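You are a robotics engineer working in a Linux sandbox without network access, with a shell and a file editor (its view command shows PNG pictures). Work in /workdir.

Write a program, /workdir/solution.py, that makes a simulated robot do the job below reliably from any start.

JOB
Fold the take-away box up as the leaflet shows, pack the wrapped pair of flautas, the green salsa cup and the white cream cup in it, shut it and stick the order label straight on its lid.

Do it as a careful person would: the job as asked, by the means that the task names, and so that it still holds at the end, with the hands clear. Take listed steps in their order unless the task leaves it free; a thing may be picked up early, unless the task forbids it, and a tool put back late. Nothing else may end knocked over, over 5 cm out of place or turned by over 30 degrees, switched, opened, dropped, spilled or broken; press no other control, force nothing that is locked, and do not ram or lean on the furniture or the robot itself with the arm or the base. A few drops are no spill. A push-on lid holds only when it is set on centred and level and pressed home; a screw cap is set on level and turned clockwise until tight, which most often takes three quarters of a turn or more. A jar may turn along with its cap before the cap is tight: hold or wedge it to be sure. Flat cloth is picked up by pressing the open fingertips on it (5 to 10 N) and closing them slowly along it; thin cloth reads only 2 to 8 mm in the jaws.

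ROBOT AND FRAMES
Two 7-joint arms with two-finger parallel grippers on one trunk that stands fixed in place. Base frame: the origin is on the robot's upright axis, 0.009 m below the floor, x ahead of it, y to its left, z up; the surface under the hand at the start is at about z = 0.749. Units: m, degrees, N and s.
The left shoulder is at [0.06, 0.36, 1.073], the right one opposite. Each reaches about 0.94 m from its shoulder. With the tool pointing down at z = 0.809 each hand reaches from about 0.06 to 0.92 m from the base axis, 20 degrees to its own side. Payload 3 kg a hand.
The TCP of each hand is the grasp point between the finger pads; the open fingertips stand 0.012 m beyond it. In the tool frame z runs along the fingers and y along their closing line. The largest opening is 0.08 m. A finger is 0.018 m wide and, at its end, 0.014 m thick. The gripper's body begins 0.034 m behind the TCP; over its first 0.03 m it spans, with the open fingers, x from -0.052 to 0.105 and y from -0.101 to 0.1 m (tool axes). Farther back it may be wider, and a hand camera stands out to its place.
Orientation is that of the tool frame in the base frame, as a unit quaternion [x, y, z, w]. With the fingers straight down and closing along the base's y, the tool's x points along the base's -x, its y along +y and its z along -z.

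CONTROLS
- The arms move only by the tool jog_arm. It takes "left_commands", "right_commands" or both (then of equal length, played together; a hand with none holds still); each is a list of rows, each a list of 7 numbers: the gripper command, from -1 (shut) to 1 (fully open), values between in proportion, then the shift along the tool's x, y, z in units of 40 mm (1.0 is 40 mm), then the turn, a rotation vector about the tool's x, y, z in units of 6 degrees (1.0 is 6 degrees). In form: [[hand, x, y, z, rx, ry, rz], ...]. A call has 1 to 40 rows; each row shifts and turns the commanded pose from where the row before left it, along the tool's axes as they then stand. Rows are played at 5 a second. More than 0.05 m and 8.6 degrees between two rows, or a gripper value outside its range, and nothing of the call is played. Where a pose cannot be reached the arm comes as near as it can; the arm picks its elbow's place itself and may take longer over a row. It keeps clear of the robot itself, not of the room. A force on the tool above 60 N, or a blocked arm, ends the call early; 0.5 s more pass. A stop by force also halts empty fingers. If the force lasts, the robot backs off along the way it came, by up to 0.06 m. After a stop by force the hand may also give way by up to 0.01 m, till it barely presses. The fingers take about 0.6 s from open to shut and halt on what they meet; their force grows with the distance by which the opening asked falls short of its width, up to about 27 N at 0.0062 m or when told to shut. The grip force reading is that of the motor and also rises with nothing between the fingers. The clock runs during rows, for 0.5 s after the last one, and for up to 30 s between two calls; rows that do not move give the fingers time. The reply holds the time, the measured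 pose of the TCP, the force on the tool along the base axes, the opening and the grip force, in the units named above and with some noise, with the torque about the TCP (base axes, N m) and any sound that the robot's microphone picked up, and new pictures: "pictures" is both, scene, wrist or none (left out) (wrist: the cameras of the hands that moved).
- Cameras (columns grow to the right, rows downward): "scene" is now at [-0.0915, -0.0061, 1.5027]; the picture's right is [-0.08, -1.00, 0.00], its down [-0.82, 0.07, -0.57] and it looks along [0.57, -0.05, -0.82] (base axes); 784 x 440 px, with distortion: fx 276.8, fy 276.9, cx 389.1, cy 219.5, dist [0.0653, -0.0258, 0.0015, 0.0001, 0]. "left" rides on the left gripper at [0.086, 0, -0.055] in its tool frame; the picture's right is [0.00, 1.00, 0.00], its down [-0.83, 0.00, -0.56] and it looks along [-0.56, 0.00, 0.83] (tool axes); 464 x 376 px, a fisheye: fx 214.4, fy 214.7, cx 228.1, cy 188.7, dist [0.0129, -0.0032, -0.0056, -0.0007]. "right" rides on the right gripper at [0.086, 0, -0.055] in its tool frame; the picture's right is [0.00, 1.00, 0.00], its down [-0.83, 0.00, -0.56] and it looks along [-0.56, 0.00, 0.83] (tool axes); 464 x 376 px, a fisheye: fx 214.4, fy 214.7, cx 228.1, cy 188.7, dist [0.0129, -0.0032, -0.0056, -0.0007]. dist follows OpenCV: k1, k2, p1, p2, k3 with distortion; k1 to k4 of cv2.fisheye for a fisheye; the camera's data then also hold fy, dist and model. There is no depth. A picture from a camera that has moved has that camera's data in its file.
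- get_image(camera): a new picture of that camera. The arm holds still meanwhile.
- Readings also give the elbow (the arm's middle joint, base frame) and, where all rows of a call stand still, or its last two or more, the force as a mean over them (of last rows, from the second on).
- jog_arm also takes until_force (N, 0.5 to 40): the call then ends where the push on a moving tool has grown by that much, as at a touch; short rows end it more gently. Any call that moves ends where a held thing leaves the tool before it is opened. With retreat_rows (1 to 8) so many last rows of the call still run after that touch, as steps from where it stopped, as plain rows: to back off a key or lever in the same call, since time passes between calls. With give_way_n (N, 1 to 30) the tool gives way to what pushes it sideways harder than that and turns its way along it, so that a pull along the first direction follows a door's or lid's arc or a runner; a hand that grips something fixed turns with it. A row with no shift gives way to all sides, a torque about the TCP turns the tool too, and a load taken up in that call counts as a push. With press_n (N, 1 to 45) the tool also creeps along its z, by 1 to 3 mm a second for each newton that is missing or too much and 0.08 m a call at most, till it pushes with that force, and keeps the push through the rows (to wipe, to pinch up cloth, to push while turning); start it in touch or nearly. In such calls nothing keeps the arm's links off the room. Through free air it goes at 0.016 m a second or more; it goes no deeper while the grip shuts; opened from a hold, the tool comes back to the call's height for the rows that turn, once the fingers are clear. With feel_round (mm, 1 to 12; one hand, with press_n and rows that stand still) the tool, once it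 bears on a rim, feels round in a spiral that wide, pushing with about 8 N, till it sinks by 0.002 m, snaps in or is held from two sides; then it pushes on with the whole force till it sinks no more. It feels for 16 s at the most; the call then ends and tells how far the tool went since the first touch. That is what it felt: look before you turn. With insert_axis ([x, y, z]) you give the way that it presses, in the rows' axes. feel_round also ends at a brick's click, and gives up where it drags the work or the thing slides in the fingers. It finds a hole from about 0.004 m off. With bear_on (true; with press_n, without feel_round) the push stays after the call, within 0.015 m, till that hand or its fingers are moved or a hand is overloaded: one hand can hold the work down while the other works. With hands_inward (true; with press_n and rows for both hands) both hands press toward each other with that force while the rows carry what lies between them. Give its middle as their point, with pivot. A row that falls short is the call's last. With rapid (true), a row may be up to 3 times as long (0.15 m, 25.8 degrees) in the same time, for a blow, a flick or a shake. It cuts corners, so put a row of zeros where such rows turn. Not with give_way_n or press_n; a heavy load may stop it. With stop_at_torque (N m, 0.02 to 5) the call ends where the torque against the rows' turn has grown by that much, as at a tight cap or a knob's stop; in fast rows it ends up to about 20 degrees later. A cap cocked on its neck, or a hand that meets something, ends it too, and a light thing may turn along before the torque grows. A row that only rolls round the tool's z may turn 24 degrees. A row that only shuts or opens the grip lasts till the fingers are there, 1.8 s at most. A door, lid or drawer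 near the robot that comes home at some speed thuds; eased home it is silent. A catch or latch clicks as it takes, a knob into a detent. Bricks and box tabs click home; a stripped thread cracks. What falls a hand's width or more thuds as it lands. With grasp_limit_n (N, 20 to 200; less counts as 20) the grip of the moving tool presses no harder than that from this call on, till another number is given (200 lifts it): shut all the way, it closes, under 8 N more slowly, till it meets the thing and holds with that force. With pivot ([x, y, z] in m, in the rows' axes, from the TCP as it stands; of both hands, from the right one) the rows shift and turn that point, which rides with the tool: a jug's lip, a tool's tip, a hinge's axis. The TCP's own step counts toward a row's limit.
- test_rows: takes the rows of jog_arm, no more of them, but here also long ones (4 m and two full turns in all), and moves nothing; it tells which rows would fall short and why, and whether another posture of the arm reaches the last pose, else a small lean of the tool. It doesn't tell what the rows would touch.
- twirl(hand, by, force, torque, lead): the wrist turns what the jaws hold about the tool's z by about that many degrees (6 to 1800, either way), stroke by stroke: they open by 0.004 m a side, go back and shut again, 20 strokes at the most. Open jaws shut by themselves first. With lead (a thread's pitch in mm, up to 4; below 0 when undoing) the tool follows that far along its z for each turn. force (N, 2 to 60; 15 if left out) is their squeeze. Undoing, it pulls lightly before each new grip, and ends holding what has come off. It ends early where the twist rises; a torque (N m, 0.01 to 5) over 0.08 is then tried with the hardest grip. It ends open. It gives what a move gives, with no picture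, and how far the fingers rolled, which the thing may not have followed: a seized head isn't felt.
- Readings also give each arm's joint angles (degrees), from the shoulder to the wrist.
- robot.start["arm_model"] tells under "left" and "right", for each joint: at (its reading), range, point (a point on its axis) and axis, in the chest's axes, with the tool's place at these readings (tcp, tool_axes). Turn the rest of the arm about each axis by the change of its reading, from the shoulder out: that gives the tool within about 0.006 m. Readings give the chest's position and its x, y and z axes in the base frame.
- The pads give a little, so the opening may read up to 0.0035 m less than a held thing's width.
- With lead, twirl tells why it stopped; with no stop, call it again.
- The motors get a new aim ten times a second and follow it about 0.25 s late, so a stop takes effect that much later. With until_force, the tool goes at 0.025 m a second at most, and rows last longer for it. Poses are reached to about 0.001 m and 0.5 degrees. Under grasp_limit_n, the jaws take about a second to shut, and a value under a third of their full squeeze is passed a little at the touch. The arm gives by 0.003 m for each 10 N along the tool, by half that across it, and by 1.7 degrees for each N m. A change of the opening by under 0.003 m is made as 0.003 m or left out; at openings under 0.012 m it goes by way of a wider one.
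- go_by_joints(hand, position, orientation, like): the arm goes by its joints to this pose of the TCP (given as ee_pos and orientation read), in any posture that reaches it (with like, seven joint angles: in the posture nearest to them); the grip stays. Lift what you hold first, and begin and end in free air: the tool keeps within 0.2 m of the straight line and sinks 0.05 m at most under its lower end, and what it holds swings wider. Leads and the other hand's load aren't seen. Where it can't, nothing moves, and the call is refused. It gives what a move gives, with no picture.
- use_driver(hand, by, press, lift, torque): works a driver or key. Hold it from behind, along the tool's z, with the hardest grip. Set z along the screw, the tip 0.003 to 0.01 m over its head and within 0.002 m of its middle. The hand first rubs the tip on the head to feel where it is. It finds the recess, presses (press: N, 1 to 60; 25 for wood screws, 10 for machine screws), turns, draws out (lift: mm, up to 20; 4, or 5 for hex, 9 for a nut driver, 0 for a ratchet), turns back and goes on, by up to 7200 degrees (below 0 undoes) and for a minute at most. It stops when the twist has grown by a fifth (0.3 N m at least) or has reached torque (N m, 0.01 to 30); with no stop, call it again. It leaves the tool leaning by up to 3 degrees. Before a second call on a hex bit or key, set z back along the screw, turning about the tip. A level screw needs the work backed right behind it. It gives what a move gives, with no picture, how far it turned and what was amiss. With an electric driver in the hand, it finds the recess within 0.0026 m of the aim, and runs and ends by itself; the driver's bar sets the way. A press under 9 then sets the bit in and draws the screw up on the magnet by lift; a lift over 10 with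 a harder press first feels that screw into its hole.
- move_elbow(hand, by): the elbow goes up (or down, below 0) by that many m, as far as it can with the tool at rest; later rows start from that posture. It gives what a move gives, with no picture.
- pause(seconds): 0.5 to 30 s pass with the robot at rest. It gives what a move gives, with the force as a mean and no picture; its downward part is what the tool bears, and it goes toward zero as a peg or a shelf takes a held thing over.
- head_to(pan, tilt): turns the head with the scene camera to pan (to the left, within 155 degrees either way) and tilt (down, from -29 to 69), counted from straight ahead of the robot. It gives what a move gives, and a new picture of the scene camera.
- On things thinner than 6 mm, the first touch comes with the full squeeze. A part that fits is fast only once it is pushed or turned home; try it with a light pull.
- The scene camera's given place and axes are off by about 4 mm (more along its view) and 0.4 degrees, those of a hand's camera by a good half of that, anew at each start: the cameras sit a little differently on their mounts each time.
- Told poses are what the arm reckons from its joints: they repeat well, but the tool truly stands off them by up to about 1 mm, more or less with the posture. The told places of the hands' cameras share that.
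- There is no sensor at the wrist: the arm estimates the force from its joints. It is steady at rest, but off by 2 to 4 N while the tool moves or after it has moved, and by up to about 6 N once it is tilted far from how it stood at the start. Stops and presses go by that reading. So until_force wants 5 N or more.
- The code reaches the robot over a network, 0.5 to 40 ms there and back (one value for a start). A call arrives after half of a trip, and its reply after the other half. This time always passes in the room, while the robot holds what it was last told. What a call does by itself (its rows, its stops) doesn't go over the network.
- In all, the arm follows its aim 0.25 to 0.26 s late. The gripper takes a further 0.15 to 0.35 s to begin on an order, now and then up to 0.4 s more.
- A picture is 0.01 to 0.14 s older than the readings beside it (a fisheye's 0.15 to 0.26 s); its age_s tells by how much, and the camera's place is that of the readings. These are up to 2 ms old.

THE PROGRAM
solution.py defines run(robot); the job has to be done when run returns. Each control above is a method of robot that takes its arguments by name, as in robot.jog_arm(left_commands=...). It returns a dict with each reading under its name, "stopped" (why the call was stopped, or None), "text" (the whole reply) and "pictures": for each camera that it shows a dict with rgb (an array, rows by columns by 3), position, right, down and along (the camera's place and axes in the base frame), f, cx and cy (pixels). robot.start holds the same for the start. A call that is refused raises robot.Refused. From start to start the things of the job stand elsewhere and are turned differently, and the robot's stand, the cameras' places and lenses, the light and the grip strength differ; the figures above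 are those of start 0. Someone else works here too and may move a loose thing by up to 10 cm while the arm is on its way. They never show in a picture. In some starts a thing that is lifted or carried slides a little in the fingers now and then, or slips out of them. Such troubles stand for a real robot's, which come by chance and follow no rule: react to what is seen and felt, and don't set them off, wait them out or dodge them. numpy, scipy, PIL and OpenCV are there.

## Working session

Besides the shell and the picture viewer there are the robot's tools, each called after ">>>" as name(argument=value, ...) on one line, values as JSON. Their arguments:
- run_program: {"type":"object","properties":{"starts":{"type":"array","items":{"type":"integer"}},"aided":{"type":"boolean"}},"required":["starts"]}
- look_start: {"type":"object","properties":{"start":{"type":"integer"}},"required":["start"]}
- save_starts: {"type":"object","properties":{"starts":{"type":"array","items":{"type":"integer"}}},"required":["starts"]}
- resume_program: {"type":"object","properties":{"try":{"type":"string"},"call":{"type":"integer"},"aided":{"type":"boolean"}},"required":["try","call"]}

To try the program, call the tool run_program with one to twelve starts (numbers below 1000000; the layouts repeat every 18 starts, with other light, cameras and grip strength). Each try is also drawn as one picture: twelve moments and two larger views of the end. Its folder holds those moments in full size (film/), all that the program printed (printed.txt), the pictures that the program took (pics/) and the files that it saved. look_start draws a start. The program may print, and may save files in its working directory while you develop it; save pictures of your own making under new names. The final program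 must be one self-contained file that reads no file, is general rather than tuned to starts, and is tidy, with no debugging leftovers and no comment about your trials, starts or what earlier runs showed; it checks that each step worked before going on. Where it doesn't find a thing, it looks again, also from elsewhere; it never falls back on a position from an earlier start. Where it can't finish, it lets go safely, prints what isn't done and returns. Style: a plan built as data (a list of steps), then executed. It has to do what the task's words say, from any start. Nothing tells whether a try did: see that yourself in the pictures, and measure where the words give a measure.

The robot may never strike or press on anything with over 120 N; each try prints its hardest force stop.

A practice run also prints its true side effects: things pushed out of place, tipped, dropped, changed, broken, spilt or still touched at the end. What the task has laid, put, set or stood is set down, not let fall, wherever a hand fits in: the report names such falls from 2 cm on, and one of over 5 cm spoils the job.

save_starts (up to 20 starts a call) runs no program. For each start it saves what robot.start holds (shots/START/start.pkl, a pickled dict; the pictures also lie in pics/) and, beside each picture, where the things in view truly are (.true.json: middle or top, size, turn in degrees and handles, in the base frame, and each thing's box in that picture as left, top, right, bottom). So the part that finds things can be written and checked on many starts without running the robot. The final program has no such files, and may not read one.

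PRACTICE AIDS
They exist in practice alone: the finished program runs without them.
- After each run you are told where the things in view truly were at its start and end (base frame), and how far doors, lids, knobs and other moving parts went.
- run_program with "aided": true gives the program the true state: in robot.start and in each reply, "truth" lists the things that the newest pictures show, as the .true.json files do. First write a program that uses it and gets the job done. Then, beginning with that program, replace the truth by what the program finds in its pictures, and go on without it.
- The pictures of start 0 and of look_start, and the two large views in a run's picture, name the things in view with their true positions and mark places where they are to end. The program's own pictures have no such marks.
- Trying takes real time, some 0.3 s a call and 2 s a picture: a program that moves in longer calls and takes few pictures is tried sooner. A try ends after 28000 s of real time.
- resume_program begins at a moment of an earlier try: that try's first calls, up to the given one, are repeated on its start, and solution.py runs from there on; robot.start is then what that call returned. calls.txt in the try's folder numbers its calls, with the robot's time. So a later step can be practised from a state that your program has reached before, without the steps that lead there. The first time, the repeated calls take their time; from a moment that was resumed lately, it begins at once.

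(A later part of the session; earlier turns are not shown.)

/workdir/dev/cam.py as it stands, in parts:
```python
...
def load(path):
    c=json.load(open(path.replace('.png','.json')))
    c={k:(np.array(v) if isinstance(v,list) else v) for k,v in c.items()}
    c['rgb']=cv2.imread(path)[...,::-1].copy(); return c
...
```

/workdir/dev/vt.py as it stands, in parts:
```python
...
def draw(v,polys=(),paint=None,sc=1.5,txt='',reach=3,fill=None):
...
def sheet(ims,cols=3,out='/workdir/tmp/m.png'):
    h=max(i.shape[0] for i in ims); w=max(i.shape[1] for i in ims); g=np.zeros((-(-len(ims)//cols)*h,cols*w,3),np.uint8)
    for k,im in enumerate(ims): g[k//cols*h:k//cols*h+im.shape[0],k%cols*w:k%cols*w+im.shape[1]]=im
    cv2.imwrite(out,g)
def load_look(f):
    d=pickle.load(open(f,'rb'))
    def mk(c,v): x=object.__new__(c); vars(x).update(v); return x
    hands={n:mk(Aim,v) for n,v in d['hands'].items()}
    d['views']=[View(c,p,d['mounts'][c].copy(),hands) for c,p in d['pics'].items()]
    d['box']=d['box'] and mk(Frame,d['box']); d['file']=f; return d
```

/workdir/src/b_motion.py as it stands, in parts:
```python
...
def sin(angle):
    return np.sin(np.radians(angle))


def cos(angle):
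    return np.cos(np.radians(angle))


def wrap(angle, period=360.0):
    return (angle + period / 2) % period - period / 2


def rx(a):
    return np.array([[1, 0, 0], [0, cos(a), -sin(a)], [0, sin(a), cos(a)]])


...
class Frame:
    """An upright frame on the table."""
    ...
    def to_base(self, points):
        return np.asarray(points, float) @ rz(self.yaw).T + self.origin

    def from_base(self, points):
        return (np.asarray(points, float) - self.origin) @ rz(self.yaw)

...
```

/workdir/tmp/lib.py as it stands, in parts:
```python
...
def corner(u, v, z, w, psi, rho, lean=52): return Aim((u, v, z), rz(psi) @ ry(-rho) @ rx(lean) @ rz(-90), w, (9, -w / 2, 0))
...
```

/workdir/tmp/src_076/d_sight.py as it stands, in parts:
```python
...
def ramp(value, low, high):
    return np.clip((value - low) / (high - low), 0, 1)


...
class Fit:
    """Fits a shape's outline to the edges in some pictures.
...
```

```bash
cd /workdir && cat src/d_sight.py src/e_find.py
```

```text
# ---------------------------------------------------------------- pictures

def ramp(value, low, high):
    return np.clip((value - low) / (high - low), 0, 1)


def rectangle(x0, x1, y0, y1, z=0.0):
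    return np.array([(x0, y0, z), (x1, y0, z), (x1, y1, z), (x0, y1, z)], float)


def disc(radius, z=0.0):
    angles = np.arange(0, 360, 10)
    return np.stack([radius * cos(angles), radius * sin(angles), np.full(len(angles), z)], 1)


def hand_blocks(opening):
    """Point clouds, in tool axes from the fingertips, whose hulls enclose a hand."""
    def block(xs, ys, ups):
        return np.array([(x, y, -up) for x in xs for y in ys for up in ups], float)

    half = opening / 2
    parts = [block((-20, 19), (y, y + 26), (47, 110)) for y in range(-104, 104, 26)]
    for s in (-1, 1):
        parts.append(np.vstack([block((-11, 11), (s * (half - 2), s * (half + 15)), (-2,)),
                                block((-12, 12), (s * (half - 2), s * (half + 28)), (35, 50))]))
    return parts, [block((-55, 45), (-45, 45), (50, 280)), block((30, 112), (-18, 18), (55, 110))]


class View:
    """A picture with its camera. The mount holds the camera's shift and turn from its told place."""

    def __init__(self, camera, picture, mount, hands):
        self.camera, self.lens, self.mount = camera, picture, mount
        self.rgb = cv2.GaussianBlur(np.asarray(picture['rgb'], np.float32), (0, 0), 0.7)
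        self.position = 1000 * np.asarray(picture['position'], float)
        self.axes = np.array([picture['right'], picture['down'], picture['along']], float)
        self.paints = {}
        rows, columns = np.indices(self.rgb.shape[:2])
        inside = np.hypot(columns - picture['cx'], rows - picture['cy']) < picture['f'] * 1.06
        self.clear = np.float32(inside | (picture['model'] != 'fisheye'))
        for name, hand in hands.items():
            near, far = hand_blocks(hand.opening)
            for part in near if name == camera else near + far:
                points = hand.place + part @ hand.axes.T
                if np.all((points - self.position) @ self.axes[2] > -20):
                    cv2.fillConvexPoly(self.clear, cv2.convexHull(np.int32(self.project(points))), 0.0)

    def project(self, points, mount=None):
        mount = self.mount if mount is None else mount
        ray = (np.asarray(points, float) - self.position) @ self.axes.T - mount[:3]
        x, y, z = np.moveaxis(ray - np.cross(np.radians(mount[3:]), ray), -1, 0)
        k = self.lens['dist']
        if self.lens['model'] == 'fisheye':
            r = np.hypot(x, y) + 1e-9
            angle = np.arctan2(r, z)
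            scale = angle * np.polyval([*k[::-1], 1], np.minimum(angle, 1.3) ** 2) / r
            x, y = x * scale, y * scale
        else:
            z = np.maximum(z, np.hypot(x, y) / 20 + 1e-6)
            x, y = x / z, y / z
            r2 = np.minimum(x * x + y * y, 3.0)
            scale = np.polyval([k[4], k[1], k[0], 1], r2) + 2 * k[2] * y + 2 * k[3] * x
            x, y = x * scale + k[3] * r2, y * scale + k[2] * r2
        return np.stack([self.lens['f'] * x + self.lens['cx'], self.lens['fy'] * y + self.lens['cy']], -1)

    def paint(self, name):
        """How much each pixel is of the named colour, from 0 to 1."""
        if name not in self.paints:
            self.paints[name] = np.float32(PAINTS[name](*np.moveaxis(self.rgb + 4, -1, 0)))
        return self.paints[name]

    def plan(self, image, grid):
        """The image as seen at a grid of points, and where it is known."""
        pixels = self.project(grid)
        return sample(image, pixels), sample(self.clear, pixels)


def sample(image, pixels):
    return cv2.remap(image, np.float32(pixels[..., 0]), np.float32(pixels[..., 1]), cv2.INTER_LINEAR)


def greyness(r, g, b):
    return np.minimum(np.minimum(r, g), b) / np.maximum(np.maximum(r, g), b)


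def filled(paint):
    return np.maximum(paint, ndimage.binary_erosion(ndimage.binary_fill_holes(paint > 0.4)))


def roughness(image):
    return cv2.blur(np.abs(image - cv2.GaussianBlur(image, (0, 0), 4)), (9, 9))


PAINTS = {
    'green': lambda r, g, b: ramp(1 - np.maximum(r, b) / g, 0.05, 0.15),
    'lime': lambda r, g, b: ramp(g / r, 0.9, 1.0) * ramp(1 - b / g, 0.12, 0.28) * ramp(r / b, 1.0, 1.15),
    'pink': lambda r, g, b: filled(ramp(r / g, 1.2, 1.35) * ramp((r - g) / np.maximum(r - b, 1), 0.68, 0.8)),
    'orange': lambda r, g, b: ramp(1 - b / r, 0.38, 0.6) * ramp(g / b, 1.15, 1.35) * ramp(r / g, 1.1, 1.25),
    'white': lambda r, g, b: ramp(greyness(r, g, b), 0.72, 0.86) * ramp(g, 60, 200),
    'dim white': lambda r, g, b: ramp(greyness(r, g, b), 0.62, 0.78) * ramp(r, 25, 55),
    'pale': lambda r, g, b: ramp(g / np.maximum(r, b), 0.8, 0.95) * ramp(r, 60, 130),
    'checked': lambda r, g, b: ramp(roughness(g / r), 0.04, 0.1) * ramp(cv2.blur(r / np.maximum(g, b), (9, 9)), 1.05, 1.15),
    'grey': lambda r, g, b: ramp(greyness(r + 25, g + 25, b + 25), 0.68, 0.9),
    'light': lambda r, g, b: np.minimum(np.minimum(r, g), b) / 255,
}


def level_grid(middle, reach, cell):
    """Points of a level plane around the middle; rows run along x, columns along y."""
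    xs, ys = (cell * np.arange(-(n // cell), n // cell + 1) for n in np.broadcast_to(reach, 2))
    return np.stack([*np.meshgrid(xs, ys, indexing='ij'), np.zeros((len(xs), len(ys)))], -1) + middle


def scan(views, pattern, middle, reach, yaws=(0,), cell=2.0):
    """Slides and turns a pattern over a level plane. Gives the best frame and its score.

    The pattern lists (paint, polygons, margin, weight): the polygons are to show the paint,
    and a margin around them is not.
    """
    size = cell * np.ceil(max(np.linalg.norm(np.vstack(polygons), axis=1).max() + margin
                              for _, polygons, margin, _ in pattern) / cell)
    places, grid = level_grid(middle, reach, cell), level_grid(middle, np.add(reach, size), cell)
    eye = np.mean([view.position for view in views], 0) - middle
    maps = {}
    for paint in {part[0] for part in pattern}:
        seen, known = np.swapaxes([view.plan(view.paint(paint), grid) for view in views], 0, 1)
        maps[paint] = ((seen * known).sum(0) + 0.003) / (known.sum(0) + 0.01)
    best = (None, -np.inf)
    for yaw in yaws:
        scores = 0
        for paint, polygons, margin, weight in pattern:
            outside = np.ones((2 * round(size / cell) + 1,) * 2, np.uint8)
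            for polygon in polygons:
                rays = polygon @ rz(yaw).T - eye
                flat = eye - rays * eye[2] / np.minimum(rays[:, 2:], -eye[2] / 4)
                cv2.fillPoly(outside, [np.int32(np.round((flat[:, 1::-1] + size) / cell * 16))], 0, shift=4)
            distance = cell * cv2.distanceTransform(outside, cv2.DIST_L2, 5)
            inner, ring = distance == 0, (distance > 0) & (distance <= margin)
            template = np.float32(inner / inner.sum() - ring / max(ring.sum(), 1))
            scores = scores + weight * cv2.matchTemplate(maps[paint], template, cv2.TM_CCORR)
        if scores.max() > best[1]:
            best = Frame(*places[np.unravel_index(scores.argmax(), scores.shape)], yaw), float(scores.max())
    return best


def trace(view, polygons, paint, reach):
    """Follows the outline of some polygons in a picture and finds the edge that is near it.

    Gives for each find its blend of the polygons' corners, the edge's pixel and the normal,
    and how many places were tried.
    """
    corners = np.vstack(polygons)
    ends = np.cumsum([len(polygon) for polygon in polygons])
    following = np.concatenate([np.roll(ring, -1) for ring in np.split(np.arange(len(corners)), ends[:-1])])
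    counts = np.ceil(np.linalg.norm(corners[following] - corners, axis=1) / 7 + 1e-6).astype(int)
    first = np.repeat(np.arange(len(corners)), counts)
    starts = np.concatenate([np.arange(n) / n for n in counts])[:, None]
    own, rise = np.eye(len(corners))[first], np.eye(len(corners))[following[first]] - np.eye(len(corners))[first]
    blend = own + (starts + 0.5 / counts[first, None]) * rise
    begins, pixels = view.project((own + starts * rise) @ corners), view.project(blend @ corners)
    normals = (pixels - begins)[:, ::-1] * (1, -1)
    normals /= np.linalg.norm(normals, axis=1, keepdims=True) + 1e-9

    cover = np.zeros([3 * n for n in view.clear.shape], np.uint8)
    for ring in np.split(begins, np.cumsum(counts)[ends[:-1] - 1]):
        cv2.fillPoly(cover, [np.int32(np.round(ring * 24))], 255, shift=3)
    near = sample(cover, 3 * (pixels[:, None] + np.array([-5, -3, -0.7, 0.7, 3, 5])[:, None] * normals[:, None])) > 127
    outward, inward = near[:, :2].all(1) & ~near[:, 3:].any(1), near[:, 4:].all(1) & ~near[:, :3].any(1)
    normals[inward] *= -1
    offsets = np.arange(-reach - 3, reach + 3.1, 0.5)
    lines = pixels[:, None] + offsets[:, None] * normals[:, None]
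    known = ndimage.minimum_filter1d(sample(view.clear, lines), 13) > 0.99
    tried = (outward | inward) & known[:, len(offsets) // 2]

    colours = sample(view.rgb, lines)
    if paint:
        shares = sample(view.paint(paint), lines)
        steps = (shares[:, :-12] + shares[:, 4:-8] - shares[:, 8:-4] - shares[:, 12:]) / 2
    else:
        steps = np.sqrt(np.linalg.norm(np.log((colours[:, 3:-9] + 20) / (colours[:, 9:-3] + 20)), axis=2)) * 1.5
    steps = steps * known[:, 6:-6]
    pick = np.argmax(steps * (1 - 0.3 * np.abs(offsets[6:-6]) / reach), 1)
    each = np.arange(len(pick))
    window = colours[each[:, None], pick[:, None] + np.arange(13)]
    contrast = window[:, 0] - window[:, -1]
    mix = np.einsum('ijk,ik->ij', window - window[:, -1:], contrast) / (np.sum(contrast ** 2, 1, keepdims=True) + 1e-6)
    edges = pixels + (offsets[pick] + 0.5 * (np.clip(mix, 0, 1).sum(1) - 0.5))[:, None] * normals
    found = tried & (steps[each, pick] > 0.4)
    return blend[found], edges[found], normals[found], int(tried.sum())


class Fit:
    """Fits a shape's outline to the edges in some pictures.

    The shape makes polygons from the values; the slack tells how far each value may be off.
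    It finds the values, their spread and the share of the outline that lies on an edge.
    The mounts of the cameras named in adjust are fitted too.
    """

    def __init__(self, views, shape, guess, slack, paint=None, reaches=(14, 8, 4, 3), adjust=()):
        count = len(guess)
        prior = np.concatenate([guess, np.zeros(6 * len(adjust))])
        slack = np.concatenate([slack, np.tile([2, 2, 3, 0.2, 0.2, 0.2], len(adjust))])
        change = np.zeros(len(prior))

        def misses(change):
            values = prior + slack * change
            corners = np.vstack(shape(values[:count]))
            mounts = dict(zip(adjust, values[count:].reshape(-1, 6)))
            return np.concatenate([np.sum((view.project(blend @ corners, mounts.get(view.camera)) - edges) * normals, 1)
                                   for view, (blend, edges, normals, _) in zip(views, finds)])

        for reach in reaches:
            finds = [trace(view, shape((prior + slack * change)[:count]), paint, reach) for view in views]
            for _ in range(4):
                miss = misses(change)
                slopes = np.stack([(misses(change + 1e-3 * unit) - miss) / 1e-3 for unit in np.eye(len(change))], 1)
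                weighted = slopes.T / (1 + (miss / (0.3 * reach)) ** 2) / max(4, reach)
                firmness = weighted @ slopes + np.eye(len(change))
                change = change - np.linalg.solve(firmness, weighted @ miss + change)
        values = prior + slack * change
        self.values, self.mounts = values[:count], dict(zip(adjust, values[count:].reshape(-1, 6)))
        self.spread = (slack * np.sqrt(np.diag(np.linalg.inv(firmness))))[:count]
        self.share = np.sum(np.abs(misses(change)) < 2) / max(sum(find[3] for find in finds), 20)


# ---------------------------------------------------------------- finding the things

BOARD, FOOD_HEIGHT, FLAUTAS_WIDTH, FEEDER_HEIGHT = 8.0, 25.0, 50.0, 75.0
FLAUTAS, SALSA, CREAM = 'flautas', 'salsa cup', 'cream cup'
LABEL = rectangle(-57, 57, -38, 38)
FEEDER = rectangle(-34, 85, -60, 60)
FLAUTA_ENDS = [rectangle(-64, -32, -24, 24), rectangle(32, 64, -24, 24)]
PATTERNS = {
    'label': [('grey', [LABEL, FEEDER, FEEDER - (0, 0, FEEDER_HEIGHT)], 30, 0.5), ('light', [LABEL], 14, 1.0)],
    'board': [('pink', [rectangle(-86, 86, -101, 101)], 20, 1.0)],
    FLAUTAS: [('orange', FLAUTA_ENDS, 9, 0.6), ('checked', [rectangle(-25, 25, -25, 25, 8)], 14, 0.5)],
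    SALSA: [('lime', [disc(27)], 9, 0.7), ('lime', [disc(17)], 0, -0.4), ('white', [disc(18)], 8, 0.3),
            ('pale', [disc(27)], 9, 0.3)],
    CREAM: [('white', [disc(27)], 9, 1.0), ('lime', [disc(27)], 0, -1.5)],
}
PACKED_PATTERNS = {
    FLAUTAS: PATTERNS[FLAUTAS],
    SALSA: [('dim white', [disc(18)], 6, 1.0)],
    CREAM: [('dim white', [disc(27)], 6, 1.0)],
}


def box_faces(frame, angles):
    return [frame.to_base(face) for skin in (-CARD / 2, CARD / 2) for face in folded(angles, skin)]


def find_table_edge(views, height):
    """A frame on the table's near edge, with x into the table: the straight step in colour that all views share."""
    grid = level_grid((345, -50, height), (165, 330), 3.0)
    steps, weights = 0, 0.5
    for view in views:
        colours, known = view.plan(np.log(view.rgb + 30), grid)
        step, known = colours[4:] - colours[:-4], known[4:] * known[:-4]
        steps, weights = steps + known * np.minimum(np.linalg.norm(step, axis=2) + step[..., 0], 0.5), weights + known
    steps, across = np.float32(steps / weights), grid[0, :, 1] - grid[0, :, 1].mean()
    best = (None, 0.15)
    for yaw in np.arange(-15, 15.1, 0.5):
        rows = np.arange(len(steps))[:, None] - across * np.tan(np.radians(yaw)) / 3
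        along = sample(steps, np.stack([np.indices(rows.shape)[1], rows], -1))
        scores = ndimage.uniform_filter1d(np.percentile(along, 25, axis=1), 3)
        if scores.max() > best[1]:
            best = Frame(*grid[scores.argmax() + 2].mean(0), yaw), scores.max()
    return best[0]


def rim(polygon):
    """Points all along a polygon's outline."""
    return np.vstack(np.linspace(polygon, np.roll(polygon, -1, 0), 40))


class Eyes:
    """Takes pictures and keeps what they told about the things."""

    def __init__(self, robot, arms):
        self.robot, self.arms = robot, arms
        self.mounts = {camera: np.zeros(6) for camera in ('scene', 'left', 'right')}
        self.box, self.creases = None, {}
        self.label, self.board, self.food = None, None, {}

    def views_in(self, reply):
        hands = {name: self.arms.measured(side, self.arms.width(side)) for side, name in NAME.items()}
        return [View(camera, picture, self.mounts[camera], hands) for camera, picture in reply['pictures'].items()]

    def look(self, *cameras):
        self.arms.rest(0.5)
        return [view for camera in cameras for view in self.views_in(self.robot.get_image(camera=camera))]

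    def find_blank(self, views):
        frame, score = scan(views, [('green', folded({}), 25, 1)], (500, 0, 745), (300, 450), range(-180, 180, 5), 5.0)
        if score > 0.6:
            self.box = frame
            self.gauge([view for view in views if view.camera != 'scene'], 15)
        return self.box

    def gauge(self, views, height_slack):
        """Fits the flat blank and the mounts of the hand cameras to views from several sides."""
        fit = Fit(views, lambda values: box_faces(Frame(*values), {}), [*self.box.origin, self.box.yaw],
                  [20, 20, height_slack, 6], 'green', adjust=('left', 'right'))
        if fit.share < 0.8:
            raise Trouble('the views of the flat box do not agree')
        self.box = Frame(*fit.values)
        for camera, mount in fit.mounts.items():
            self.mounts[camera][:] = mount

    def find_box(self, views, *loose):
        """Measures the box's place and the angles of the named creases. Tells how far the place was off."""
        def shape(values):
            return box_faces(Frame(*values[:2], old.origin[2], values[2]), {**self.creases, **dict(zip(loose, values[3:]))})

        def fit_from(frame, bent=1.0):
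            return Fit(views, shape, [*frame.origin[:2], frame.yaw, *[bent * self.creases.get(name, 0) for name in loose]],
                       [10, 10, 4] + [12] * len(loose), 'green')

        old = self.box
        fit = fit_from(old)
        if fit.share < 0.8:
            faces = folded(self.creases)
            lift = (0, 0, np.vstack(faces)[:, 2].mean())
            frame, _ = scan(views[:1], [('green', [face - lift for face in faces], 25, 1)], old.origin + lift, 130,
                            old.yaw + np.arange(-45, 46, 5), 4.0)
            fit = max(fit, fit_from(frame), key=lambda f: f.share)
            sprung_back = max((fit_from(old, bent) for bent in (0.75, 0.5, 0.25)), key=lambda f: f.share)
            fit = sprung_back if sprung_back.share > fit.share + 0.1 else fit
        if fit.share < 0.5:
            raise Trouble('the box does not look as it should')
        self.box = Frame(*fit.values[:2], old.origin[2], fit.values[2])
        self.creases.update(zip(loose, fit.values[3:]))
        return self.box.gap(old)

    def find_board(self, views, middle, reach=160):
        """The corners of the board that the food lies on."""
        def shape(values):
            x, y, yaw, length, width = values
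            return [Frame(x, y, middle[2], yaw).to_base(rectangle(-length, length, -width, width, z)) for z in (0, -BOARD)]

        frame, score = scan(views, PATTERNS['board'], middle, reach, range(-90, 90, 6), 5.0)
        if score < 0.35:
            return None
        fit = Fit(views, shape, [*frame.origin[:2], frame.yaw, 86, 101], [15, 15, 6, 10, 10], 'pink', (24, 14, 8, 4))
        return shape(fit.values)[0]

    def find_food(self, views, name, middle, reach, patterns=PATTERNS):
        """The frame of a piece of food, with the origin under its middle, at the given middle's height."""
        lift = (0, 0, 0.6 * FOOD_HEIGHT if name == FLAUTAS else FOOD_HEIGHT)
        frame, score = scan(views, patterns[name], np.add(middle, lift), reach, range(-90, 90, 6) if name == FLAUTAS else (0,))
        if score < 0.33:
            return None
        frame, _ = scan(views, patterns[name], frame.origin, 8, frame.yaw + np.arange(-6, 7) if name == FLAUTAS else (0,), 1.0)
        return Frame(*(frame.origin - lift), frame.yaw)

    def measure_cup(self, views, frame):
        """The diameter of a cup's lid."""
        fits = [Fit(views, lambda values: [disc(values[3])[::2] * 1.008 + values[:3]],
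                    [*frame.to_base((0, 0, FOOD_HEIGHT - 1.5)), radius], [4, 4, 2, 4], reaches=(6, 4, 3))
                for radius in (31, 29, 27, 25)]
        return 2 * max(fits, key=lambda fit: fit.share - ramp(abs(fit.values[3] - 27.5), 4, 8)).values[3]

    def find_label(self, views, middle, reach=160):
        """The frame of the label on its feeder, with x toward its far end."""
        frame, score = scan(views, PATTERNS['label'], middle, reach, range(-72, 73, 4), 4.0)
        if score < 0.35:
            return None
        return frame if views[0].camera == 'scene' else self.fit_label(views, frame)

    def fit_label(self, views, frame):
        fit = Fit(views, lambda values: [Frame(*values[:2], frame.origin[2], values[2]).to_base(LABEL)],
                  [*frame.origin[:2], frame.yaw], [8, 8, 5], reaches=(10, 5, 3))
        return Frame(*fit.values[:2], frame.origin[2], fit.values[2]) if fit.share > 0.4 else None
```

```bash
cd /workdir && cat src/a_head.py src/b_motion.py src/f_aims.py
```

```text
"""Folds the take-away box, packs it, shuts it and labels it.

Lengths are in mm and angles in degrees. The box frame has its origin on the table
under the middle of the box's floor, u (x) toward the lid, v (y) to the left, z up.
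"""
import re
from collections import namedtuple
from contextlib import suppress

import cv2
import numpy as np
from scipy import ndimage
from scipy.spatial.transform import Rotation


# ---------------------------------------------------------------- poses and motion

LEFT, RIGHT = 1, -1
NAME = {LEFT: 'left', RIGHT: 'right'}
SHOULDER = {LEFT: np.array([60.0, 360.0]), RIGHT: np.array([60.0, -360.0])}
TIP = 12.0
DOWN = np.diag([-1.0, 1.0, -1.0])
MIRROR = np.diag([1.0, -1.0, 1.0])


class Trouble(Exception):
    """A step did not go as planned."""


def sin(angle):
    return np.sin(np.radians(angle))


def cos(angle):
    return np.cos(np.radians(angle))


def wrap(angle, period=360.0):
    return (angle + period / 2) % period - period / 2


def rx(a):
    return np.array([[1, 0, 0], [0, cos(a), -sin(a)], [0, sin(a), cos(a)]])


def ry(a):
    return np.array([[cos(a), 0, sin(a)], [0, 1, 0], [-sin(a), 0, cos(a)]])


def rz(a):
    return np.array([[cos(a), -sin(a), 0], [sin(a), cos(a), 0], [0, 0, 1]])


def turn_between(a, b):
    """The rotation vector, in a's axes, that turns a into b."""
    return Rotation.from_matrix(a.T @ b).as_rotvec(degrees=True)


class Aim:
    """A place for a point of the hand, with the hand's attitude and opening.

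    The attitude is the turn from the upright hand that has its camera toward -x.
    The point is given in tool axes from the middle between the fingertips.
    """

    def __init__(self, place, attitude, opening=0.0, point=(0, 0, 0)):
        self.place = np.array(place, float)
        self.attitude = attitude
        self.opening = opening
        self.point = np.array(point, float)

    @property
    def axes(self):
        return self.attitude @ DOWN

    def at(self, point):
        return self.place + self.axes @ (np.array(point, float) - self.point)

    def but(self, shift=(0, 0, 0), back=0.0, opening=None):
        """The same aim, shifted, drawn back along the fingers or opened otherwise."""
        return Aim(self.place + shift - back * self.axes[:, 2], self.attitude,
                   self.opening if opening is None else opening, self.point)

    def turned(self, turn, about):
        return Aim(turn @ (self.place - about) + about, turn @ self.attitude, self.opening, self.point)

    def on(self, side):
        """This aim, written for the right side, on the given side."""
        if side == RIGHT:
            return self
        return Aim(MIRROR @ self.place, MIRROR @ self.attitude @ MIRROR, self.opening, MIRROR @ self.point)


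class Frame:
    """An upright frame on the table."""

    def __init__(self, x, y, z, yaw):
        self.origin = np.array([x, y, z], float)
        self.yaw = float(yaw)

    def to_base(self, points):
        return np.asarray(points, float) @ rz(self.yaw).T + self.origin

    def from_base(self, points):
        return (np.asarray(points, float) - self.origin) @ rz(self.yaw)

    def gap(self, other):
        """How far a point 60 mm from the origin may move on the way to the other frame."""
        return np.linalg.norm(self.origin - other.origin) + 60 * abs(sin(self.yaw - other.yaw))

    def aim(self, aim):
        return Aim(self.to_base(aim.place), rz(self.yaw) @ aim.attitude, aim.opening, aim.point)


BASE = Frame(0, 0, 0, 0)


def lean_and_yaw(attitude, side):
    """Splits an attitude into a lean and a yaw within the wrist's range on that side."""
    up = attitude[:, 2]
    axis = np.array([-up[1], up[0], 0.0])
    lean = axis * np.arctan2(np.hypot(*up[:2]), up[2]) / max(np.hypot(*up[:2]), 1e-9)
    rest = Rotation.from_rotvec(-lean).as_matrix() @ attitude
    return lean, wrap(np.degrees(np.arctan2(rest[1, 0], rest[0, 0])) + 45 * side) - 45 * side


def row(start, end):
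    """The jog row that leads from one aim to the next."""
    shift = (end.at((0, 0, -TIP)) - start.at((0, 0, -TIP))) @ start.axes
    return [end.opening / 40 - 1, *(shift / 40), *(turn_between(start.axes, end.axes) / 6)]


def between(side, start, end, count, ease=False):
    """So many evenly spaced aims from start to end. With ease the opening changes evenly too."""
    (lean0, yaw0), (lean1, yaw1) = lean_and_yaw(start.attitude, side), lean_and_yaw(end.attitude, side)
    origin, opening = start.at(end.point), start.opening if ease else end.opening
    return [Aim(origin + share * (end.place - origin),
                Rotation.from_rotvec(lean0 + share * (lean1 - lean0)).as_matrix() @ rz(yaw0 + share * (yaw1 - yaw0)),
                opening + share * (end.opening - opening), end.point) for share in np.arange(1, count + 1) / count]


def row_count(side, start, end, speed, ease):
    way = max(np.linalg.norm(end.place - start.at(end.point)), ease * abs(end.opening - start.opening))
    count = max(1, int(np.ceil(way / (speed / 5))))
    while True:
        aims = [start] + between(side, start, end, count)
        rows = np.array([row(a, b) for a, b in zip(aims, aims[1:])])
        if np.linalg.norm(rows[:, 1:4], axis=1).max() < 1.15 and np.linalg.norm(rows[:, 4:], axis=1).max() < 1.35:
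            return count
        count += 1


class Arms:
    """Plays lists of aims as rows, and keeps the commanded poses and the last readings."""

    def __init__(self, robot):
        self.robot = robot
        self.reading = robot.start
        self.clicks = 0
        self.aim = {side: self.measured(side, min(self.width(side), 80.0)) for side in NAME}

    def measured(self, side, opening=None):
        axes = Rotation.from_quat(self.reading[NAME[side] + '_orientation']).as_matrix()
        place = 1000 * np.array(self.reading[NAME[side] + '_ee_pos']) + TIP * axes[:, 2]
        return Aim(place, axes @ DOWN, self.aim[side].opening if opening is None else opening)

    def width(self, side):
        return 1000 * self.reading[NAME[side] + '_gripper_width']

    def squeeze(self, side):
        return self.reading[NAME[side] + '_grasp_force']

    def force(self, side):
        return np.array(self.reading.get(NAME[side] + '_mean force', self.reading[NAME[side] + '_force']))

    def take(self, reply):
        """Keeps a reply's readings and tells why its call was stopped, if it was."""
        self.reading = reply
        self.clicks += sum(line.count('click') for line in reply['text'].splitlines() if line.startswith('heard'))
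        return reply['stopped']

    def rest(self, seconds):
        self.take(self.robot.pause(seconds=seconds))

    def steps(self, paths, speed, ease=False):
        """One aim a row for each hand, so that the hands pass their aims in step."""
        paths = {side: [self.aim[side]] + path for side, path in paths.items()}
        steps = {side: [] for side in paths}
        for i in range(max(map(len, paths.values())) - 1):
            legs = {side: (path[min(i, len(path) - 1)], path[min(i + 1, len(path) - 1)]) for side, path in paths.items()}
            count = max(row_count(side, *leg, speed, ease) for side, leg in legs.items())
            for side, leg in legs.items():
                steps[side] += between(side, *leg, count, ease)
        if ease:  # the fingers lag behind the arm, so they get their orders a row early
            steps = {side: [a.but(opening=b.opening) for a, b in zip(aims, aims[1:] + aims[-1:])]
                     for side, aims in steps.items()}
        return steps

    def arrive(self, side, aims):
        """Notes the commanded pose. Rows are relative, so it is taken from the readings where it may have strayed."""
        aim, now = aims[-1], self.measured(side, aims[-1].opening)
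        way, miss = (np.linalg.norm(now.place - other.at((0, 0, 0))) for other in (self.aim[side], aim))
        fell_short = re.search(NAME[side] + ' hand out of reach', self.reading['text'])
        free = np.linalg.norm(self.force(side)) < 6
        strayed = miss > 1.2 or np.linalg.norm(turn_between(aim.axes, now.axes)) > 0.8
        self.aim[side] = now if strayed and (free and way > 80 or fell_short and (free or miss > 8)) else aim

    def move(self, paths, frame=BASE, speed=240.0, wait=0, ease=False, **options):
        """Leads the hands through their lists of aims. Tells whether a touch ended it."""
        steps = self.steps({side: [frame.aim(aim) for aim in path] for side, path in paths.items()}, speed, ease)
        steps = {side: aims + aims[-1:] * wait for side, aims in steps.items()}
        while any(steps.values()):
            commands = {NAME[side] + '_commands': [row(a, b) for a, b in zip([self.aim[side]] + aims, aims[:40])]
                        for side, aims in steps.items()}
            stop = self.take(self.robot.jog_arm(**commands, **options))
            if not stop:
                for side, aims in steps.items():
                    self.arrive(side, aims[:40])
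                steps = {side: aims[40:] for side, aims in steps.items()}
                continue
            asked, self.aim = self.aim, {side: self.measured(side, min(self.width(side), 80.0)) for side in NAME}
            for side in NAME:
                self.aim[side].opening = steps.get(side, [asked[side]])[-1].opening
            if 'until_force' in options and 'as much as was asked' in stop:
                return True
            if 'left the tool' not in stop:
                raise Trouble(stop)
            # Card that slides between open fingers is reported as lost; the grips are checked by their width.
            done = int(re.search(r'row (\d+)', stop).group(1)) if 'row ' in stop else 40
            rest = {side: steps[side][done:] or steps[side][-1:] if side in steps else [asked[side]] for side in NAME}
            steps = self.steps(rest, max(speed, 60.0))
        return False

    def settle_arm(self, side, aim, like):
        """Takes the hand to an aim by the arm's joints, into a posture like the given one."""
        stop = self.take(self.robot.go_by_joints(
            hand=NAME[side], position=(aim.at((0, 0, -TIP)) / 1000).tolist(),
            orientation=Rotation.from_matrix(aim.axes).as_quat().tolist(), like=like))
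        self.aim[side] = self.measured(side)
        if stop:
            raise Trouble(stop)

    def untwist(self, side):
        """Swings a free arm's elbow back into the upright plane; left alone it wanders into a joint's limit."""
        for _ in range(2):
            shoulder, lift, twist, *rest = map(float, self.reading[NAME[side] + '_joint angles'])
            if abs(twist) > 20:
                with suppress(self.robot.Refused):
                    self.settle_arm(side, self.aim[side], [shoulder + twist, lift, 0.0, *rest])


# ---------------------------------------------------------------- places for the hands
# They lie in the box frame and are written for the right hand; the left one takes them mirrored.

ASIDE = Aim((-20, -205, 170), rx(25), 80)
ON_BACK_WALL = Aim((95, -38, CARD), ry(38), 80, (-9, 0, 0))
LID_TOP = 65.5

# How far the work reaches out to a side at the height of the board or the feeder: v against u.
FLAP_SWEEP = ((-100, -80, 75, 130), (170, 252, 252, 170))
FLAT_FLAP = ((-72, -62, 62, 72), (160, 238, 238, 160))
WALL_WORK = ((-195, -25, 115, 175), (215, 330, 335, 225))
WING_WORK = ((-70, -50, 105, 125), (210, 330, 330, 210))
OVER_BOARD = ((-120, -30, 105, 140), (220, 275, 275, 220))
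PACKING = ((-150, -80, 200, 260), (110, 200, 200, 110))
SHUT_BOX = ((-80, -70, 200, 210), (100, 118, 118, 100))
LABEL_WORK = ((-130, -95, 5, 40), (210, 415, 415, 210))
WALL_GRIP = ((-110, -90, 30, 50), (110, 235, 235, 110))


def in_corner(end, z, slack=0.0):
    """The shut fingers in the blank's corner between the side flap and its back (1) or front (-1) ear."""
    return Aim((end * (75 + slack), -151 - slack, z), rx(-12) @ rz(90), 0, (-9, 0, 0))


def in_gap(z, slack=0.0):
    """The shut fingers in the blank's gap between the back ear and the wing."""
    return Aim((133.5 + 0.4 * slack, -130.5 - 1.1 * slack, z), rz(90))


def under_front_edge(rise, lean, inward=0, radius=184.5):
    """The near finger at the edge of the flat front wall, as it rises about the back crease."""
    return Aim((HALF_DEPTH - radius * cos(rise), -75, 1.3 + radius * sin(rise)),
               ry(-lean) @ rx(-inward) @ rz(90), 80, (0, 40, -10))


def round_front_wall(tilt, slope, opening=0, v=-75, out=-10):
    """The jaws round the front wall, with the floor tilted about the back crease and the wall at that slope."""
    return Aim((HALF_DEPTH - 123 * cos(tilt) - 40 * cos(slope), v, 1.3 + 123 * sin(tilt) + 40 * sin(slope)),
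               ry(slope - 90) @ rx(out) @ rz(90), opening, (0, 0, -6))


def round_side_wall(opening, u=-40, z=32, pitch=-6):
    return Aim((u, -95, z), ry(pitch), opening)


def at_ear(u, v, z, lean, opening=0, turn=0, across=0):
    """The inner edge of the fingertips, reaching in from the side."""
    return Aim((u, v, z), rz(turn) @ rx(lean) @ rz(-90), opening, (9, across, 0))


def at_side_wall(u, v, z, lean, opening=46, turn=0, roll=0):
    """The near finger's tip on the outside of the side wall."""
    return Aim((u, v, z), rz(turn) @ ry(-roll) @ rx(lean) @ rz(-90), opening, (9, -opening / 2, 0))


def on_side_wall(z):
    """The open fingers, lying across the top of the side wall."""
    return Aim((-2, -97, z), rx(62) @ rz(-90), 70, (-9, 0, -10))


def astride_side(v, z, lean, opening=46, u=-9):
    """The outer finger's pad, with the jaws across the side wall."""
    return Aim((u, v, z), rx(lean), opening, (0, -opening / 2, 0))


def round_side_flap(rise, bend, opening=8, depth=35):
    """The jaws loosely round the inner wall, with the outer wall risen and the flap bent by these angles."""
    slope = rise + bend
    return astride_side(-HALF_WIDTH - WALL * cos(rise) - depth * cos(slope) - 1.3 * sin(slope),
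                        1.3 + WALL * sin(rise) + depth * sin(slope) - 1.3 * cos(slope), 96 - slope, opening, -5)


def at_wing(u, v, z=106):
    return Aim((u, v, z), rx(68) @ rz(90))


def lid_point(lid, short=0.0, tuck=0.0, along=0.0, off=1.3):
    """A point so far off the card: on the lid, short of its front crease, or along the tuck flap."""
    def way(angle):
        return np.array([-sin(angle), 0, cos(angle)])

    return (62, 0, 64.3) + (119.5 - short) * way(lid) + along * way(lid + tuck) + off * way(lid + tuck - 90)


def round_tuck(lid, tuck, opening=0):
    return Aim(lid_point(lid, 0, tuck, 38, 0), ry(-lid - tuck) @ rx(12) @ rz(90), opening)


def behind_lid(lid):
    return Aim(lid_point(lid) + (0, -20, -14), ry(5), 60, (9, 0, 0))


def on_lid(lid, short, lean, opening):
    """The far finger on the outside of the lid."""
    return Aim(lid_point(lid, short) + (0, -10, 0), ry(lean) @ rz(90), opening, (0, -opening / 2, 0))


def on_tuck(lid, tuck, along, opening, heel=0.0):
    """The near finger on the outside of the tuck flap."""
    return Aim(lid_point(lid, 0, tuck, along) + (0, -10, 0), ry(10) @ rz(90), opening, (0, opening / 2 + heel, 0))


def astride_lid_crease(lid, tuck, short, along=45):
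    """One finger on the lid and one on the tuck flap, so that they set both angles."""
    span = lid_point(lid, 0, tuck, along) - lid_point(lid, short)
    return on_lid(lid, short, np.degrees(np.arctan2(span[2], -span[0])), np.linalg.norm(span))


def upright(u, v, z, opening, yaw=0):
    return Aim((u, v, z), rz(yaw), opening)


def looking_at(side, place, z):
    """In the base frame: the open hand over a place, or beyond it where that is too near the shoulder."""
    x, y = place[:2] - SHOULDER[side]
    return upright(*SHOULDER[side] + (max(x + 10, np.sqrt(max(350 ** 2 - y ** 2, 0))), y), z, 80)


def round_about(place, step=110):
    """A place, and four others around it."""
    return [np.add(place, (x * step, y * step, 0)) for x, y in ((0, 0), (1, 0), (0, 1), (-1, 0), (0, -1))]


def round_label(place, dip=0, roll=0, opening=0):
    """The jaws above and below the label's near right corner, coming from the right."""
    return Aim(place, ry(roll) @ rx(90 - dip), opening)


TUCKING = ((42, 106, 76, 45), (48, 113, 76, 45), (54, 118, 75, 45), (60, 118, 74, 45), (65, 117, 74, 42), (70, 113, 74, 35))
BESIDE_LID = Aim((70, -150, 215), rx(20) @ rz(90), 80)
OVER_LID = upright(70, -40, 200, 80, 180)
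# For the side being folded: the other hand's grip, and the edge and angle by which it tilts the box.
HOLDS = {RIGHT: (round_front_wall(0, 90, v=-80, out=27).but((0, 0, 1)), 230, 12),
         LEFT: (round_side_wall(0, -32, 27, 0), 99.6, 15)}
```

```bash
cd /workdir && sed -n 296,381p src/g_job.py; cat dev/vt.py; cat tmp/v8.py; cat dev/sum.sh
```

```text
        hand(at_side_wall(20, -142, 29, 52, 80, 3), at_side_wall(20, -128, 41, 59, 80, 6),
             at_side_wall(20, -103, 49, 66, 80, 11), at_side_wall(-18, -102, 50, 66, 80, 10), speed=60)
        hand(at_side_wall(-19, -91, 50, 66, 80, 4), at_side_wall(-18, -93, 50, 60, 80, -9), speed=20)
        hand(at_side_wall(-18, -93, 50, 50, 46, -9), speed=30, ease=True, wait=1)
        hand(at_side_wall(-18, -93, 50, 45, 46, -10, 40), astride_side(-93, 50, 45), astride_side(-93, 50, 28),
             astride_side(-93, 49, 12), astride_side(-93, 46, 2), speed=40)

    def stand_second_side(self):
        hand, other, grip = self.hand(LEFT), self.hand(RIGHT), self.here(RIGHT)
        hand(astride_side(-150, 110, 55), astride_side(-250, 125, 25), speed=150)
        hand(astride_side(-250, 58, 25), astride_side(-200, 58, 32), astride_side(-160, 58, 45), speed=80)
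        hand(astride_side(-130, 50, 45), astride_side(-100, 50, 45), astride_side(-100, 37, 38), speed=40)
        other(grip.but(opening=36), wait=3)
        other(Aim((-20, -100, 75), rx(15), 36), ASIDE, speed=100)
        hand(astride_side(-100, 38, 20), speed=30)

    def lock_side(self, side, v):
        """Folds the inner wall down against the outer one and presses its tabs into the floor."""
        def pads(lean, width, z=28):
            return astride_side(v + 18 * sin(lean), z, lean, width)

        hand, clicks = self.hand(side), self.arms.clicks
        hand(astride_side(v, 36, 3, 42), pads(0, 29, 25), speed=25, ease=True)
        for _ in range(3):
            # The tabs catch on the floor; the hand's turn back toward upright lifts them over it.
            hand(pads(-4, 28, 27), pads(-8, 27), pads(-8, 17), speed=15, ease=True, wait=1)
            hand(pads(-8, 13).but(opening=8), wait=3)
            hand(*[pads(*pose).but(opening=8) for pose in ((-6.5, 12), (-5, 11), (-3.5, 10))], wait=3)
            if self.arms.width(side) > 10.5:
                hand(*[pads(lean, 10).but(opening=8) for lean in (-1, 2, 5, 5, 1, -3.5)], wait=2)
            if self.arms.width(side) < 11:
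                hand(pads(-3.5, 10, 12).but(opening=8), speed=15, wait=1)
                hand(pads(-2, 12, 14).but(opening=13), wait=4)
            hand(pads(0, 24, 25), speed=30, ease=True, wait=1)
            if self.arms.clicks >= clicks + 2:
                break
        need(self.arms.clicks >= clicks + 2, f'the {NAME[side]} tabs did not click in')
        self.eyes.creases.update({f'{NAME[side]} {part}': 90 for part in ('front ear', 'back ear', 'outer', 'top', 'inner')},
                                 back=89)

    def change_hands(self):
        left, right, grip = self.hand(LEFT), self.hand(RIGHT), HOLDS[LEFT][0]
        along = self.here(RIGHT).place[0] - grip.place[0]
        right(grip.but((along, 0, 0), opening=20), grip.but(opening=20), speed=60)
        right(grip, wait=3)
        self.holds(RIGHT, 7, 12, 'the side wall')
        self.holder, free = RIGHT, self.here(LEFT).but(opening=50)
        left(free, wait=2)
        left(free.but(back=70), free.but((0, -50, 20), back=70))
        self.eyes.box = self.roomy_place(self.work_x, OVER_BOARD, WALL_GRIP)
        right(grip, speed=60)
        self.arms.settle_arm(LEFT, self.eyes.box.aim(at_ear(-88, -145, 140, 35).on(LEFT)), [10, 0, 8, 155, 90, 30, 15])
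        self.see_box([LEFT], 'lid')

    # ---- the lid

    def clamp(self, side):
        hand, grip = self.hand(side), round_side_wall(28)
        self.see_box(NAME, 'lid')
        hand(grip.but((0, -70, 100)), grip.but((0, 0, 60)))
        need(not self.box_moved(*NAME), 'the box has been moved')
        hand(grip, speed=60)
        hand(grip.but(opening=0), wait=3)
        self.holds(side, 7, 12, 'the side wall')
        self.holder = side

    def unclamp(self, side):
        hand, free = self.hand(side), self.here(side).but(opening=26)
        self.holder = None
        hand(free, wait=3)
        hand(free.but((-3, 0, 60)), speed=120)
        self.stand_by(side, ASIDE)

    def fold_wing(self, side):
        hand = self.hand(side)
        hand(at_wing(40, -190, 140), at_wing(88, -160), speed=200)
        hand(at_wing(86, -127), speed=80)
        hand(*[at_wing(*spot) for spot in ((55, -123), (40, -109), (27, -90), (18, -75), (23, -61), (26, -57))],
             speed=50, wait=14)
        hand(at_wing(15, -80), at_wing(15, -150, 115), speed=100)
        self.stand_by(side, ASIDE)
        self.eyes.creases[f'{NAME[side]} wing'] = 82
        self.see_box([side], 'lid', f'{NAME[side]} wing')
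        need(self.eyes.creases[f'{NAME[side]} wing'] > 65, 'the wing does not stay in')

    def fold_tuck(self):
"""helpers for offline vision tests"""
import sys, pickle, glob, json, time, numpy as np, cv2
sys.path.insert(0,'/workdir/dev')
from cols import truth
for f in sorted(glob.glob('/workdir/src/*.py')): exec(compile(open(f).read(),f,'exec'))
np.set_printoptions(precision=1,suppress=True,linewidth=200)
def hands_of(r):
    out={}
    for n in ('left','right'):
        ax=Rotation.from_quat(r[n+'_orientation']).as_matrix()
        out[n]=Aim(1000*np.array(r[n+'_ee_pos'])+12*ax[:,2],ax@DOWN,1000*r[n+'_gripper_width'])
    return out
def start_views(s):
    r=pickle.load(open(f'/workdir/shots/{s}/start.pkl','rb'))
    return {c:View(c,p,np.zeros(6),hands_of(r)) for c,p in r['pictures'].items()}
def draw(v,polys=(),paint=None,sc=1.5,txt='',reach=3,fill=None):
    im=cv2.resize(np.uint8((v.rgb/255)**.8*255*(.5+.5*v.clear[...,None]))[...,::-1],None,fx=sc,fy=sc,interpolation=cv2.INTER_CUBIC)
    if fill: im[...,2]=np.maximum(im[...,2],cv2.resize(np.uint8(255*v.paint(fill)),im.shape[1::-1]))
    px=lambda p:tuple(np.int32(((p+.5)*sc-.5)*8).tolist())
    for P in polys:
        q=v.project(np.vstack([np.linspace(a,b,8) for a,b in zip(P,np.roll(P,-1,0))]))
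        l=im.copy(); cv2.polylines(l,[np.int32(((q+.5)*sc-.5)*8)],True,(255,0,255),1,cv2.LINE_AA,3); im=cv2.addWeighted(l,.5,im,.5,0)
    if len(polys) and paint!='no':
        b,e,n,_=trace(v,polys,paint,reach)
        for p in e: cv2.circle(im,px(p),10,(0,0,255),-1,cv2.LINE_AA,3)
    if v.camera!='scene': im=im[::-1,::-1].copy()
    cv2.putText(im,txt,(4,16),0,.5,(0,255,255),1); return im
def sheet(ims,cols=3,out='/workdir/tmp/m.png'):
    h=max(i.shape[0] for i in ims); w=max(i.shape[1] for i in ims); g=np.zeros((-(-len(ims)//cols)*h,cols*w,3),np.uint8)
    for k,im in enumerate(ims): g[k//cols*h:k//cols*h+im.shape[0],k%cols*w:k%cols*w+im.shape[1]]=im
    cv2.imwrite(out,g)
def load_look(f):
    d=pickle.load(open(f,'rb'))
    def mk(c,v): x=object.__new__(c); vars(x).update(v); return x
    hands={n:mk(Aim,v) for n,v in d['hands'].items()}
    d['views']=[View(c,p,d['mounts'][c].copy(),hands) for c,p in d['pics'].items()]
    d['box']=d['box'] and mk(Frame,d['box']); d['file']=f; return d
exec(open('/workdir/dev/vt.py').read())
ims=[]
for f in sorted(glob.glob('runs/08[57]*/look0[34]*.pkl')):
    d=pickle.load(open(f,'rb'))
    if 'lay' in d['step'][1] and d['hands']['right']['opening']<5 and '085_start1/' not in f:
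        d=load_look(f); t=d['T'].get('order label'); print(f, d['box'].from_base(1000*np.array(t['centre'])), wrap(t['yaw']+90-d['box'].yaw,180), t['tilt'], 1000*np.array(t['foot_top_z'])-d['box'].origin[2], t['size'])
        if len(ims)<4: ims+=[draw(v,sc=1.3) for v in d['views']]
sheet(ims,2)
# short summary of the last N runs: steps reached, troubles, odd replies
for d in $(ls -d /workdir/runs/* | tail -${1:-1}); do echo "#### $(basename $d)"; awk '/^==/{s=$2; w=$0} /TROUBLE|FAILED|stopped|short|thud|crack|Error|reach|clear|cup D/{if($1!="==" && $0 !~ /TOUCH|left the tool/) {sub(/hand out of reach, approached as far as the arm can/,"SHORT"); print s":"substr($0,1,190)}} END{if($1!="END")print w; else print $0}' $d/log.txt | tr -s ' '; done
```

```bash
cd /workdir && cat > tmp/v9.py <<'EOF'
exec(open('/workdir/dev/vt.py').read())
def drooping_label(droop, sag):
    """The label as it hangs from a level grip on its near right corner."""
    along = np.linspace(-57, 57, 13)
    slopes = droop * (1 - (1 - ramp(along[1:], -40, 57)) ** 3)
    spine = np.cumsum([(-57, 0, 0)] + [9.5 * np.array((cos(s), 0, -sin(s))) for s in slopes], 0)
    return (np.vstack([spine - (0, 12, 0), spine[::-1] + (0, 64, 0)]) @ rx(-sag).T) + (48, 0, 0)
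ims=[]
for f in sorted(glob.glob('runs/08[57]*/look0[34]*.pkl')):
    d=pickle.load(open(f,'rb'))
    if 'lay' in d['step'][1] and d['hands']['right']['opening']<5 and '085_start1/' not in f:
        d=load_look(f); t=d['T'].get('order label'); box=d['box']
        tips=np.array(d['hands']['right']['place'])
        def shape(v): return [Frame(*v[:2], tips[2], v[2]).to_base(drooping_label(*v[3:]))]
        V=[v for v in d['views'] if v.camera=='left']
        o=[]
        for paint in (None,'pale','dim white'):
            fit=max((Fit(V,shape,[*tips[:2],box.yaw,dr,0],[8,8,6,12,4],paint,reaches=(24,14,8,4,3)) for dr in (25,)),key=lambda f:f.share)
            P=box.from_base(shape(fit.values)[0]); c=(P.min(0)+P.max(0))/2
            T=box.from_base(1000*np.array(t['centre'])); ty=wrap(t['yaw']+90-box.yaw,180)
            o.append('%s e%s ey%.1f sh%.2f'%(np.r_[box.from_base([*fit.values[:2],0])[:2]-box.from_base(tips)[:2],fit.values[2]-box.yaw,fit.values[3:]], c-T, fit.values[2]-box.yaw-ty, fit.share))
            if len(ims)<6 and paint is None: ims+=[draw(V[0],shape(fit.values),paint,sc=1.1)]
        print(f[5:16],*o,sep=' | ')
sheet(ims,3)
EOF
python tmp/v9.py
```

```text
085_start0/ | [-1.1 -0.1 -2.7 16.7  7.1] e[ 1.4 -1.9  1. ] ey-2.4 sh1.00 | [-1.1 -0.1 -2.6 16.7  7.1] e[ 1.4 -1.9  1. ] ey-2.4 sh1.00 | [-0.7 -0.  -3.3 16.8  5.1] e[ 2.1 -1.9  1.8] ey-3.0 sh0.89
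085_start3/ | [-0.6  0.3 -2.6 17.5  7.2] e[ 0.1 -1.1  0.3] ey-1.6 sh1.00 | [-0.5  0.3 -2.6 17.4  7.1] e[ 0.2 -1.1  0.4] ey-1.7 sh0.98 | [-0.4  0.4 -2.6 17.4  7.1] e[ 0.3 -1.1  0.4] ey-1.7 sh1.00
085_start4/ | [-1.4  0.2 -3.5 16.5  6.2] e[-0.7 -1.3  0.6] ey-1.9 sh1.00 | [-1.4  0.2 -3.5 16.5  6.2] e[-0.7 -1.3  0.6] ey-1.9 sh0.98 | [-1.4  0.3 -3.6 16.5  6.3] e[-0.8 -1.2  0.5] ey-1.9 sh0.98
085_start6/ | [-2.7 -1.9 -3.1 16.4  5.8] e[ 0.4 -1.5  1.6] ey-2.6 sh1.00 | [-2.6 -1.9 -3.1 16.4  5.8] e[ 0.4 -1.5  1.6] ey-2.6 sh0.98 | [-2.5 -1.8 -3.1 16.4  5.8] e[ 0.5 -1.4  1.6] ey-2.6 sh0.98
085_start7/ | [ 1.8  2.1 -3.5 14.1  6.1] e[ 2.3 -0.1  3.4] ey-2.6 sh0.98 | [ 0.4  2.2 -2.9 16.5  6.7] e[0.3 0.2 1.5] ey-2.0 sh0.98 | [ 0.7  2.2 -3.  16.2  6.5] e[0.7 0.2 1.8] ey-2.1 sh0.96
087_start1/ | [-2.3 -0.2 -2.4 17.1  7.5] e[-0.3 -1.6  0.6] ey-2.2 sh1.00 | [-2.4 -0.2 -2.4 17.1  7.5] e[-0.3 -1.6  0.6] ey-2.2 sh1.00 | [-2.3 -0.1 -2.4 17.1  7.5] e[-0.2 -1.6  0.6] ey-2.2 sh1.00
087_start10 | [-2.8  0.2 -3.  16.3  6.5] e[ 0.1 -0.7  0.8] ey-1.9 sh1.00 | [-2.7  0.2 -3.  16.2  6.5] e[ 0.2 -0.6  0.9] ey-1.9 sh1.00 | [-2.2  0.3 -3.1 15.7  6.6] e[ 0.8 -0.6  1.1] ey-1.9 sh0.84
087_start11 | [-1.8  0.7 -2.3 16.4  7.3] e[ 0.1 -0.2  1.2] ey-2.3 sh1.00 | [-1.7  0.8 -2.3 16.3  7.3] e[ 0.3 -0.2  1.3] ey-2.3 sh1.00 | [-1.3  0.8 -2.4 15.7  7.3] e[ 0.8 -0.2  1.6] ey-2.4 sh0.87
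087_start12 | [-1.6 -0.1 -2.7 17.4  6.3] e[ 0.  -1.6  1.4] ey-2.6 sh0.98 | [-1.4 -0.1 -2.8 17.2  6.2] e[ 0.2 -1.6  1.6] ey-2.7 sh0.98 | [-1.4 -0.2 -2.8 17.1  6.1] e[ 0.3 -1.6  1.6] ey-2.7 sh0.98
087_start13 | [-2.  -0.4 -2.2 17.5  7.1] e[-0.8 -1.4 -0. ] ey-1.6 sh1.00 | [-1.9 -0.4 -2.2 17.5  7. ] e[-0.7 -1.4  0. ] ey-1.7 sh0.98 | [-1.9 -0.3 -2.3 17.4  7. ] e[-0.6 -1.4  0.1] ey-1.7 sh1.00
087_start14 | [-2.2  0.9 -3.5 14.2  7.3] e[ 1.9 -0.9  2.8] ey-2.5 sh1.00 | [-2.1  0.9 -3.5 14.2  7.2] e[ 2.  -0.9  2.8] ey-2.5 sh0.98 | [-0.1  0.6 -4.  11.5  6.5] e[ 4.6 -1.3  4.9] ey-3.0 sh0.86
087_start9/ | [-1.9  3.1 -3.2 16.1  6.3] e[0.9 0.6 1.5] ey-2.5 sh1.00 | [-1.7  3.1 -3.2 16.   6.2] e[1.1 0.7 1.6] ey-2.4 sh1.00 | [-0.8  2.7 -3.6 15.5  4.2] e[2.3 0.4 2.8] ey-2.8 sh0.85
```

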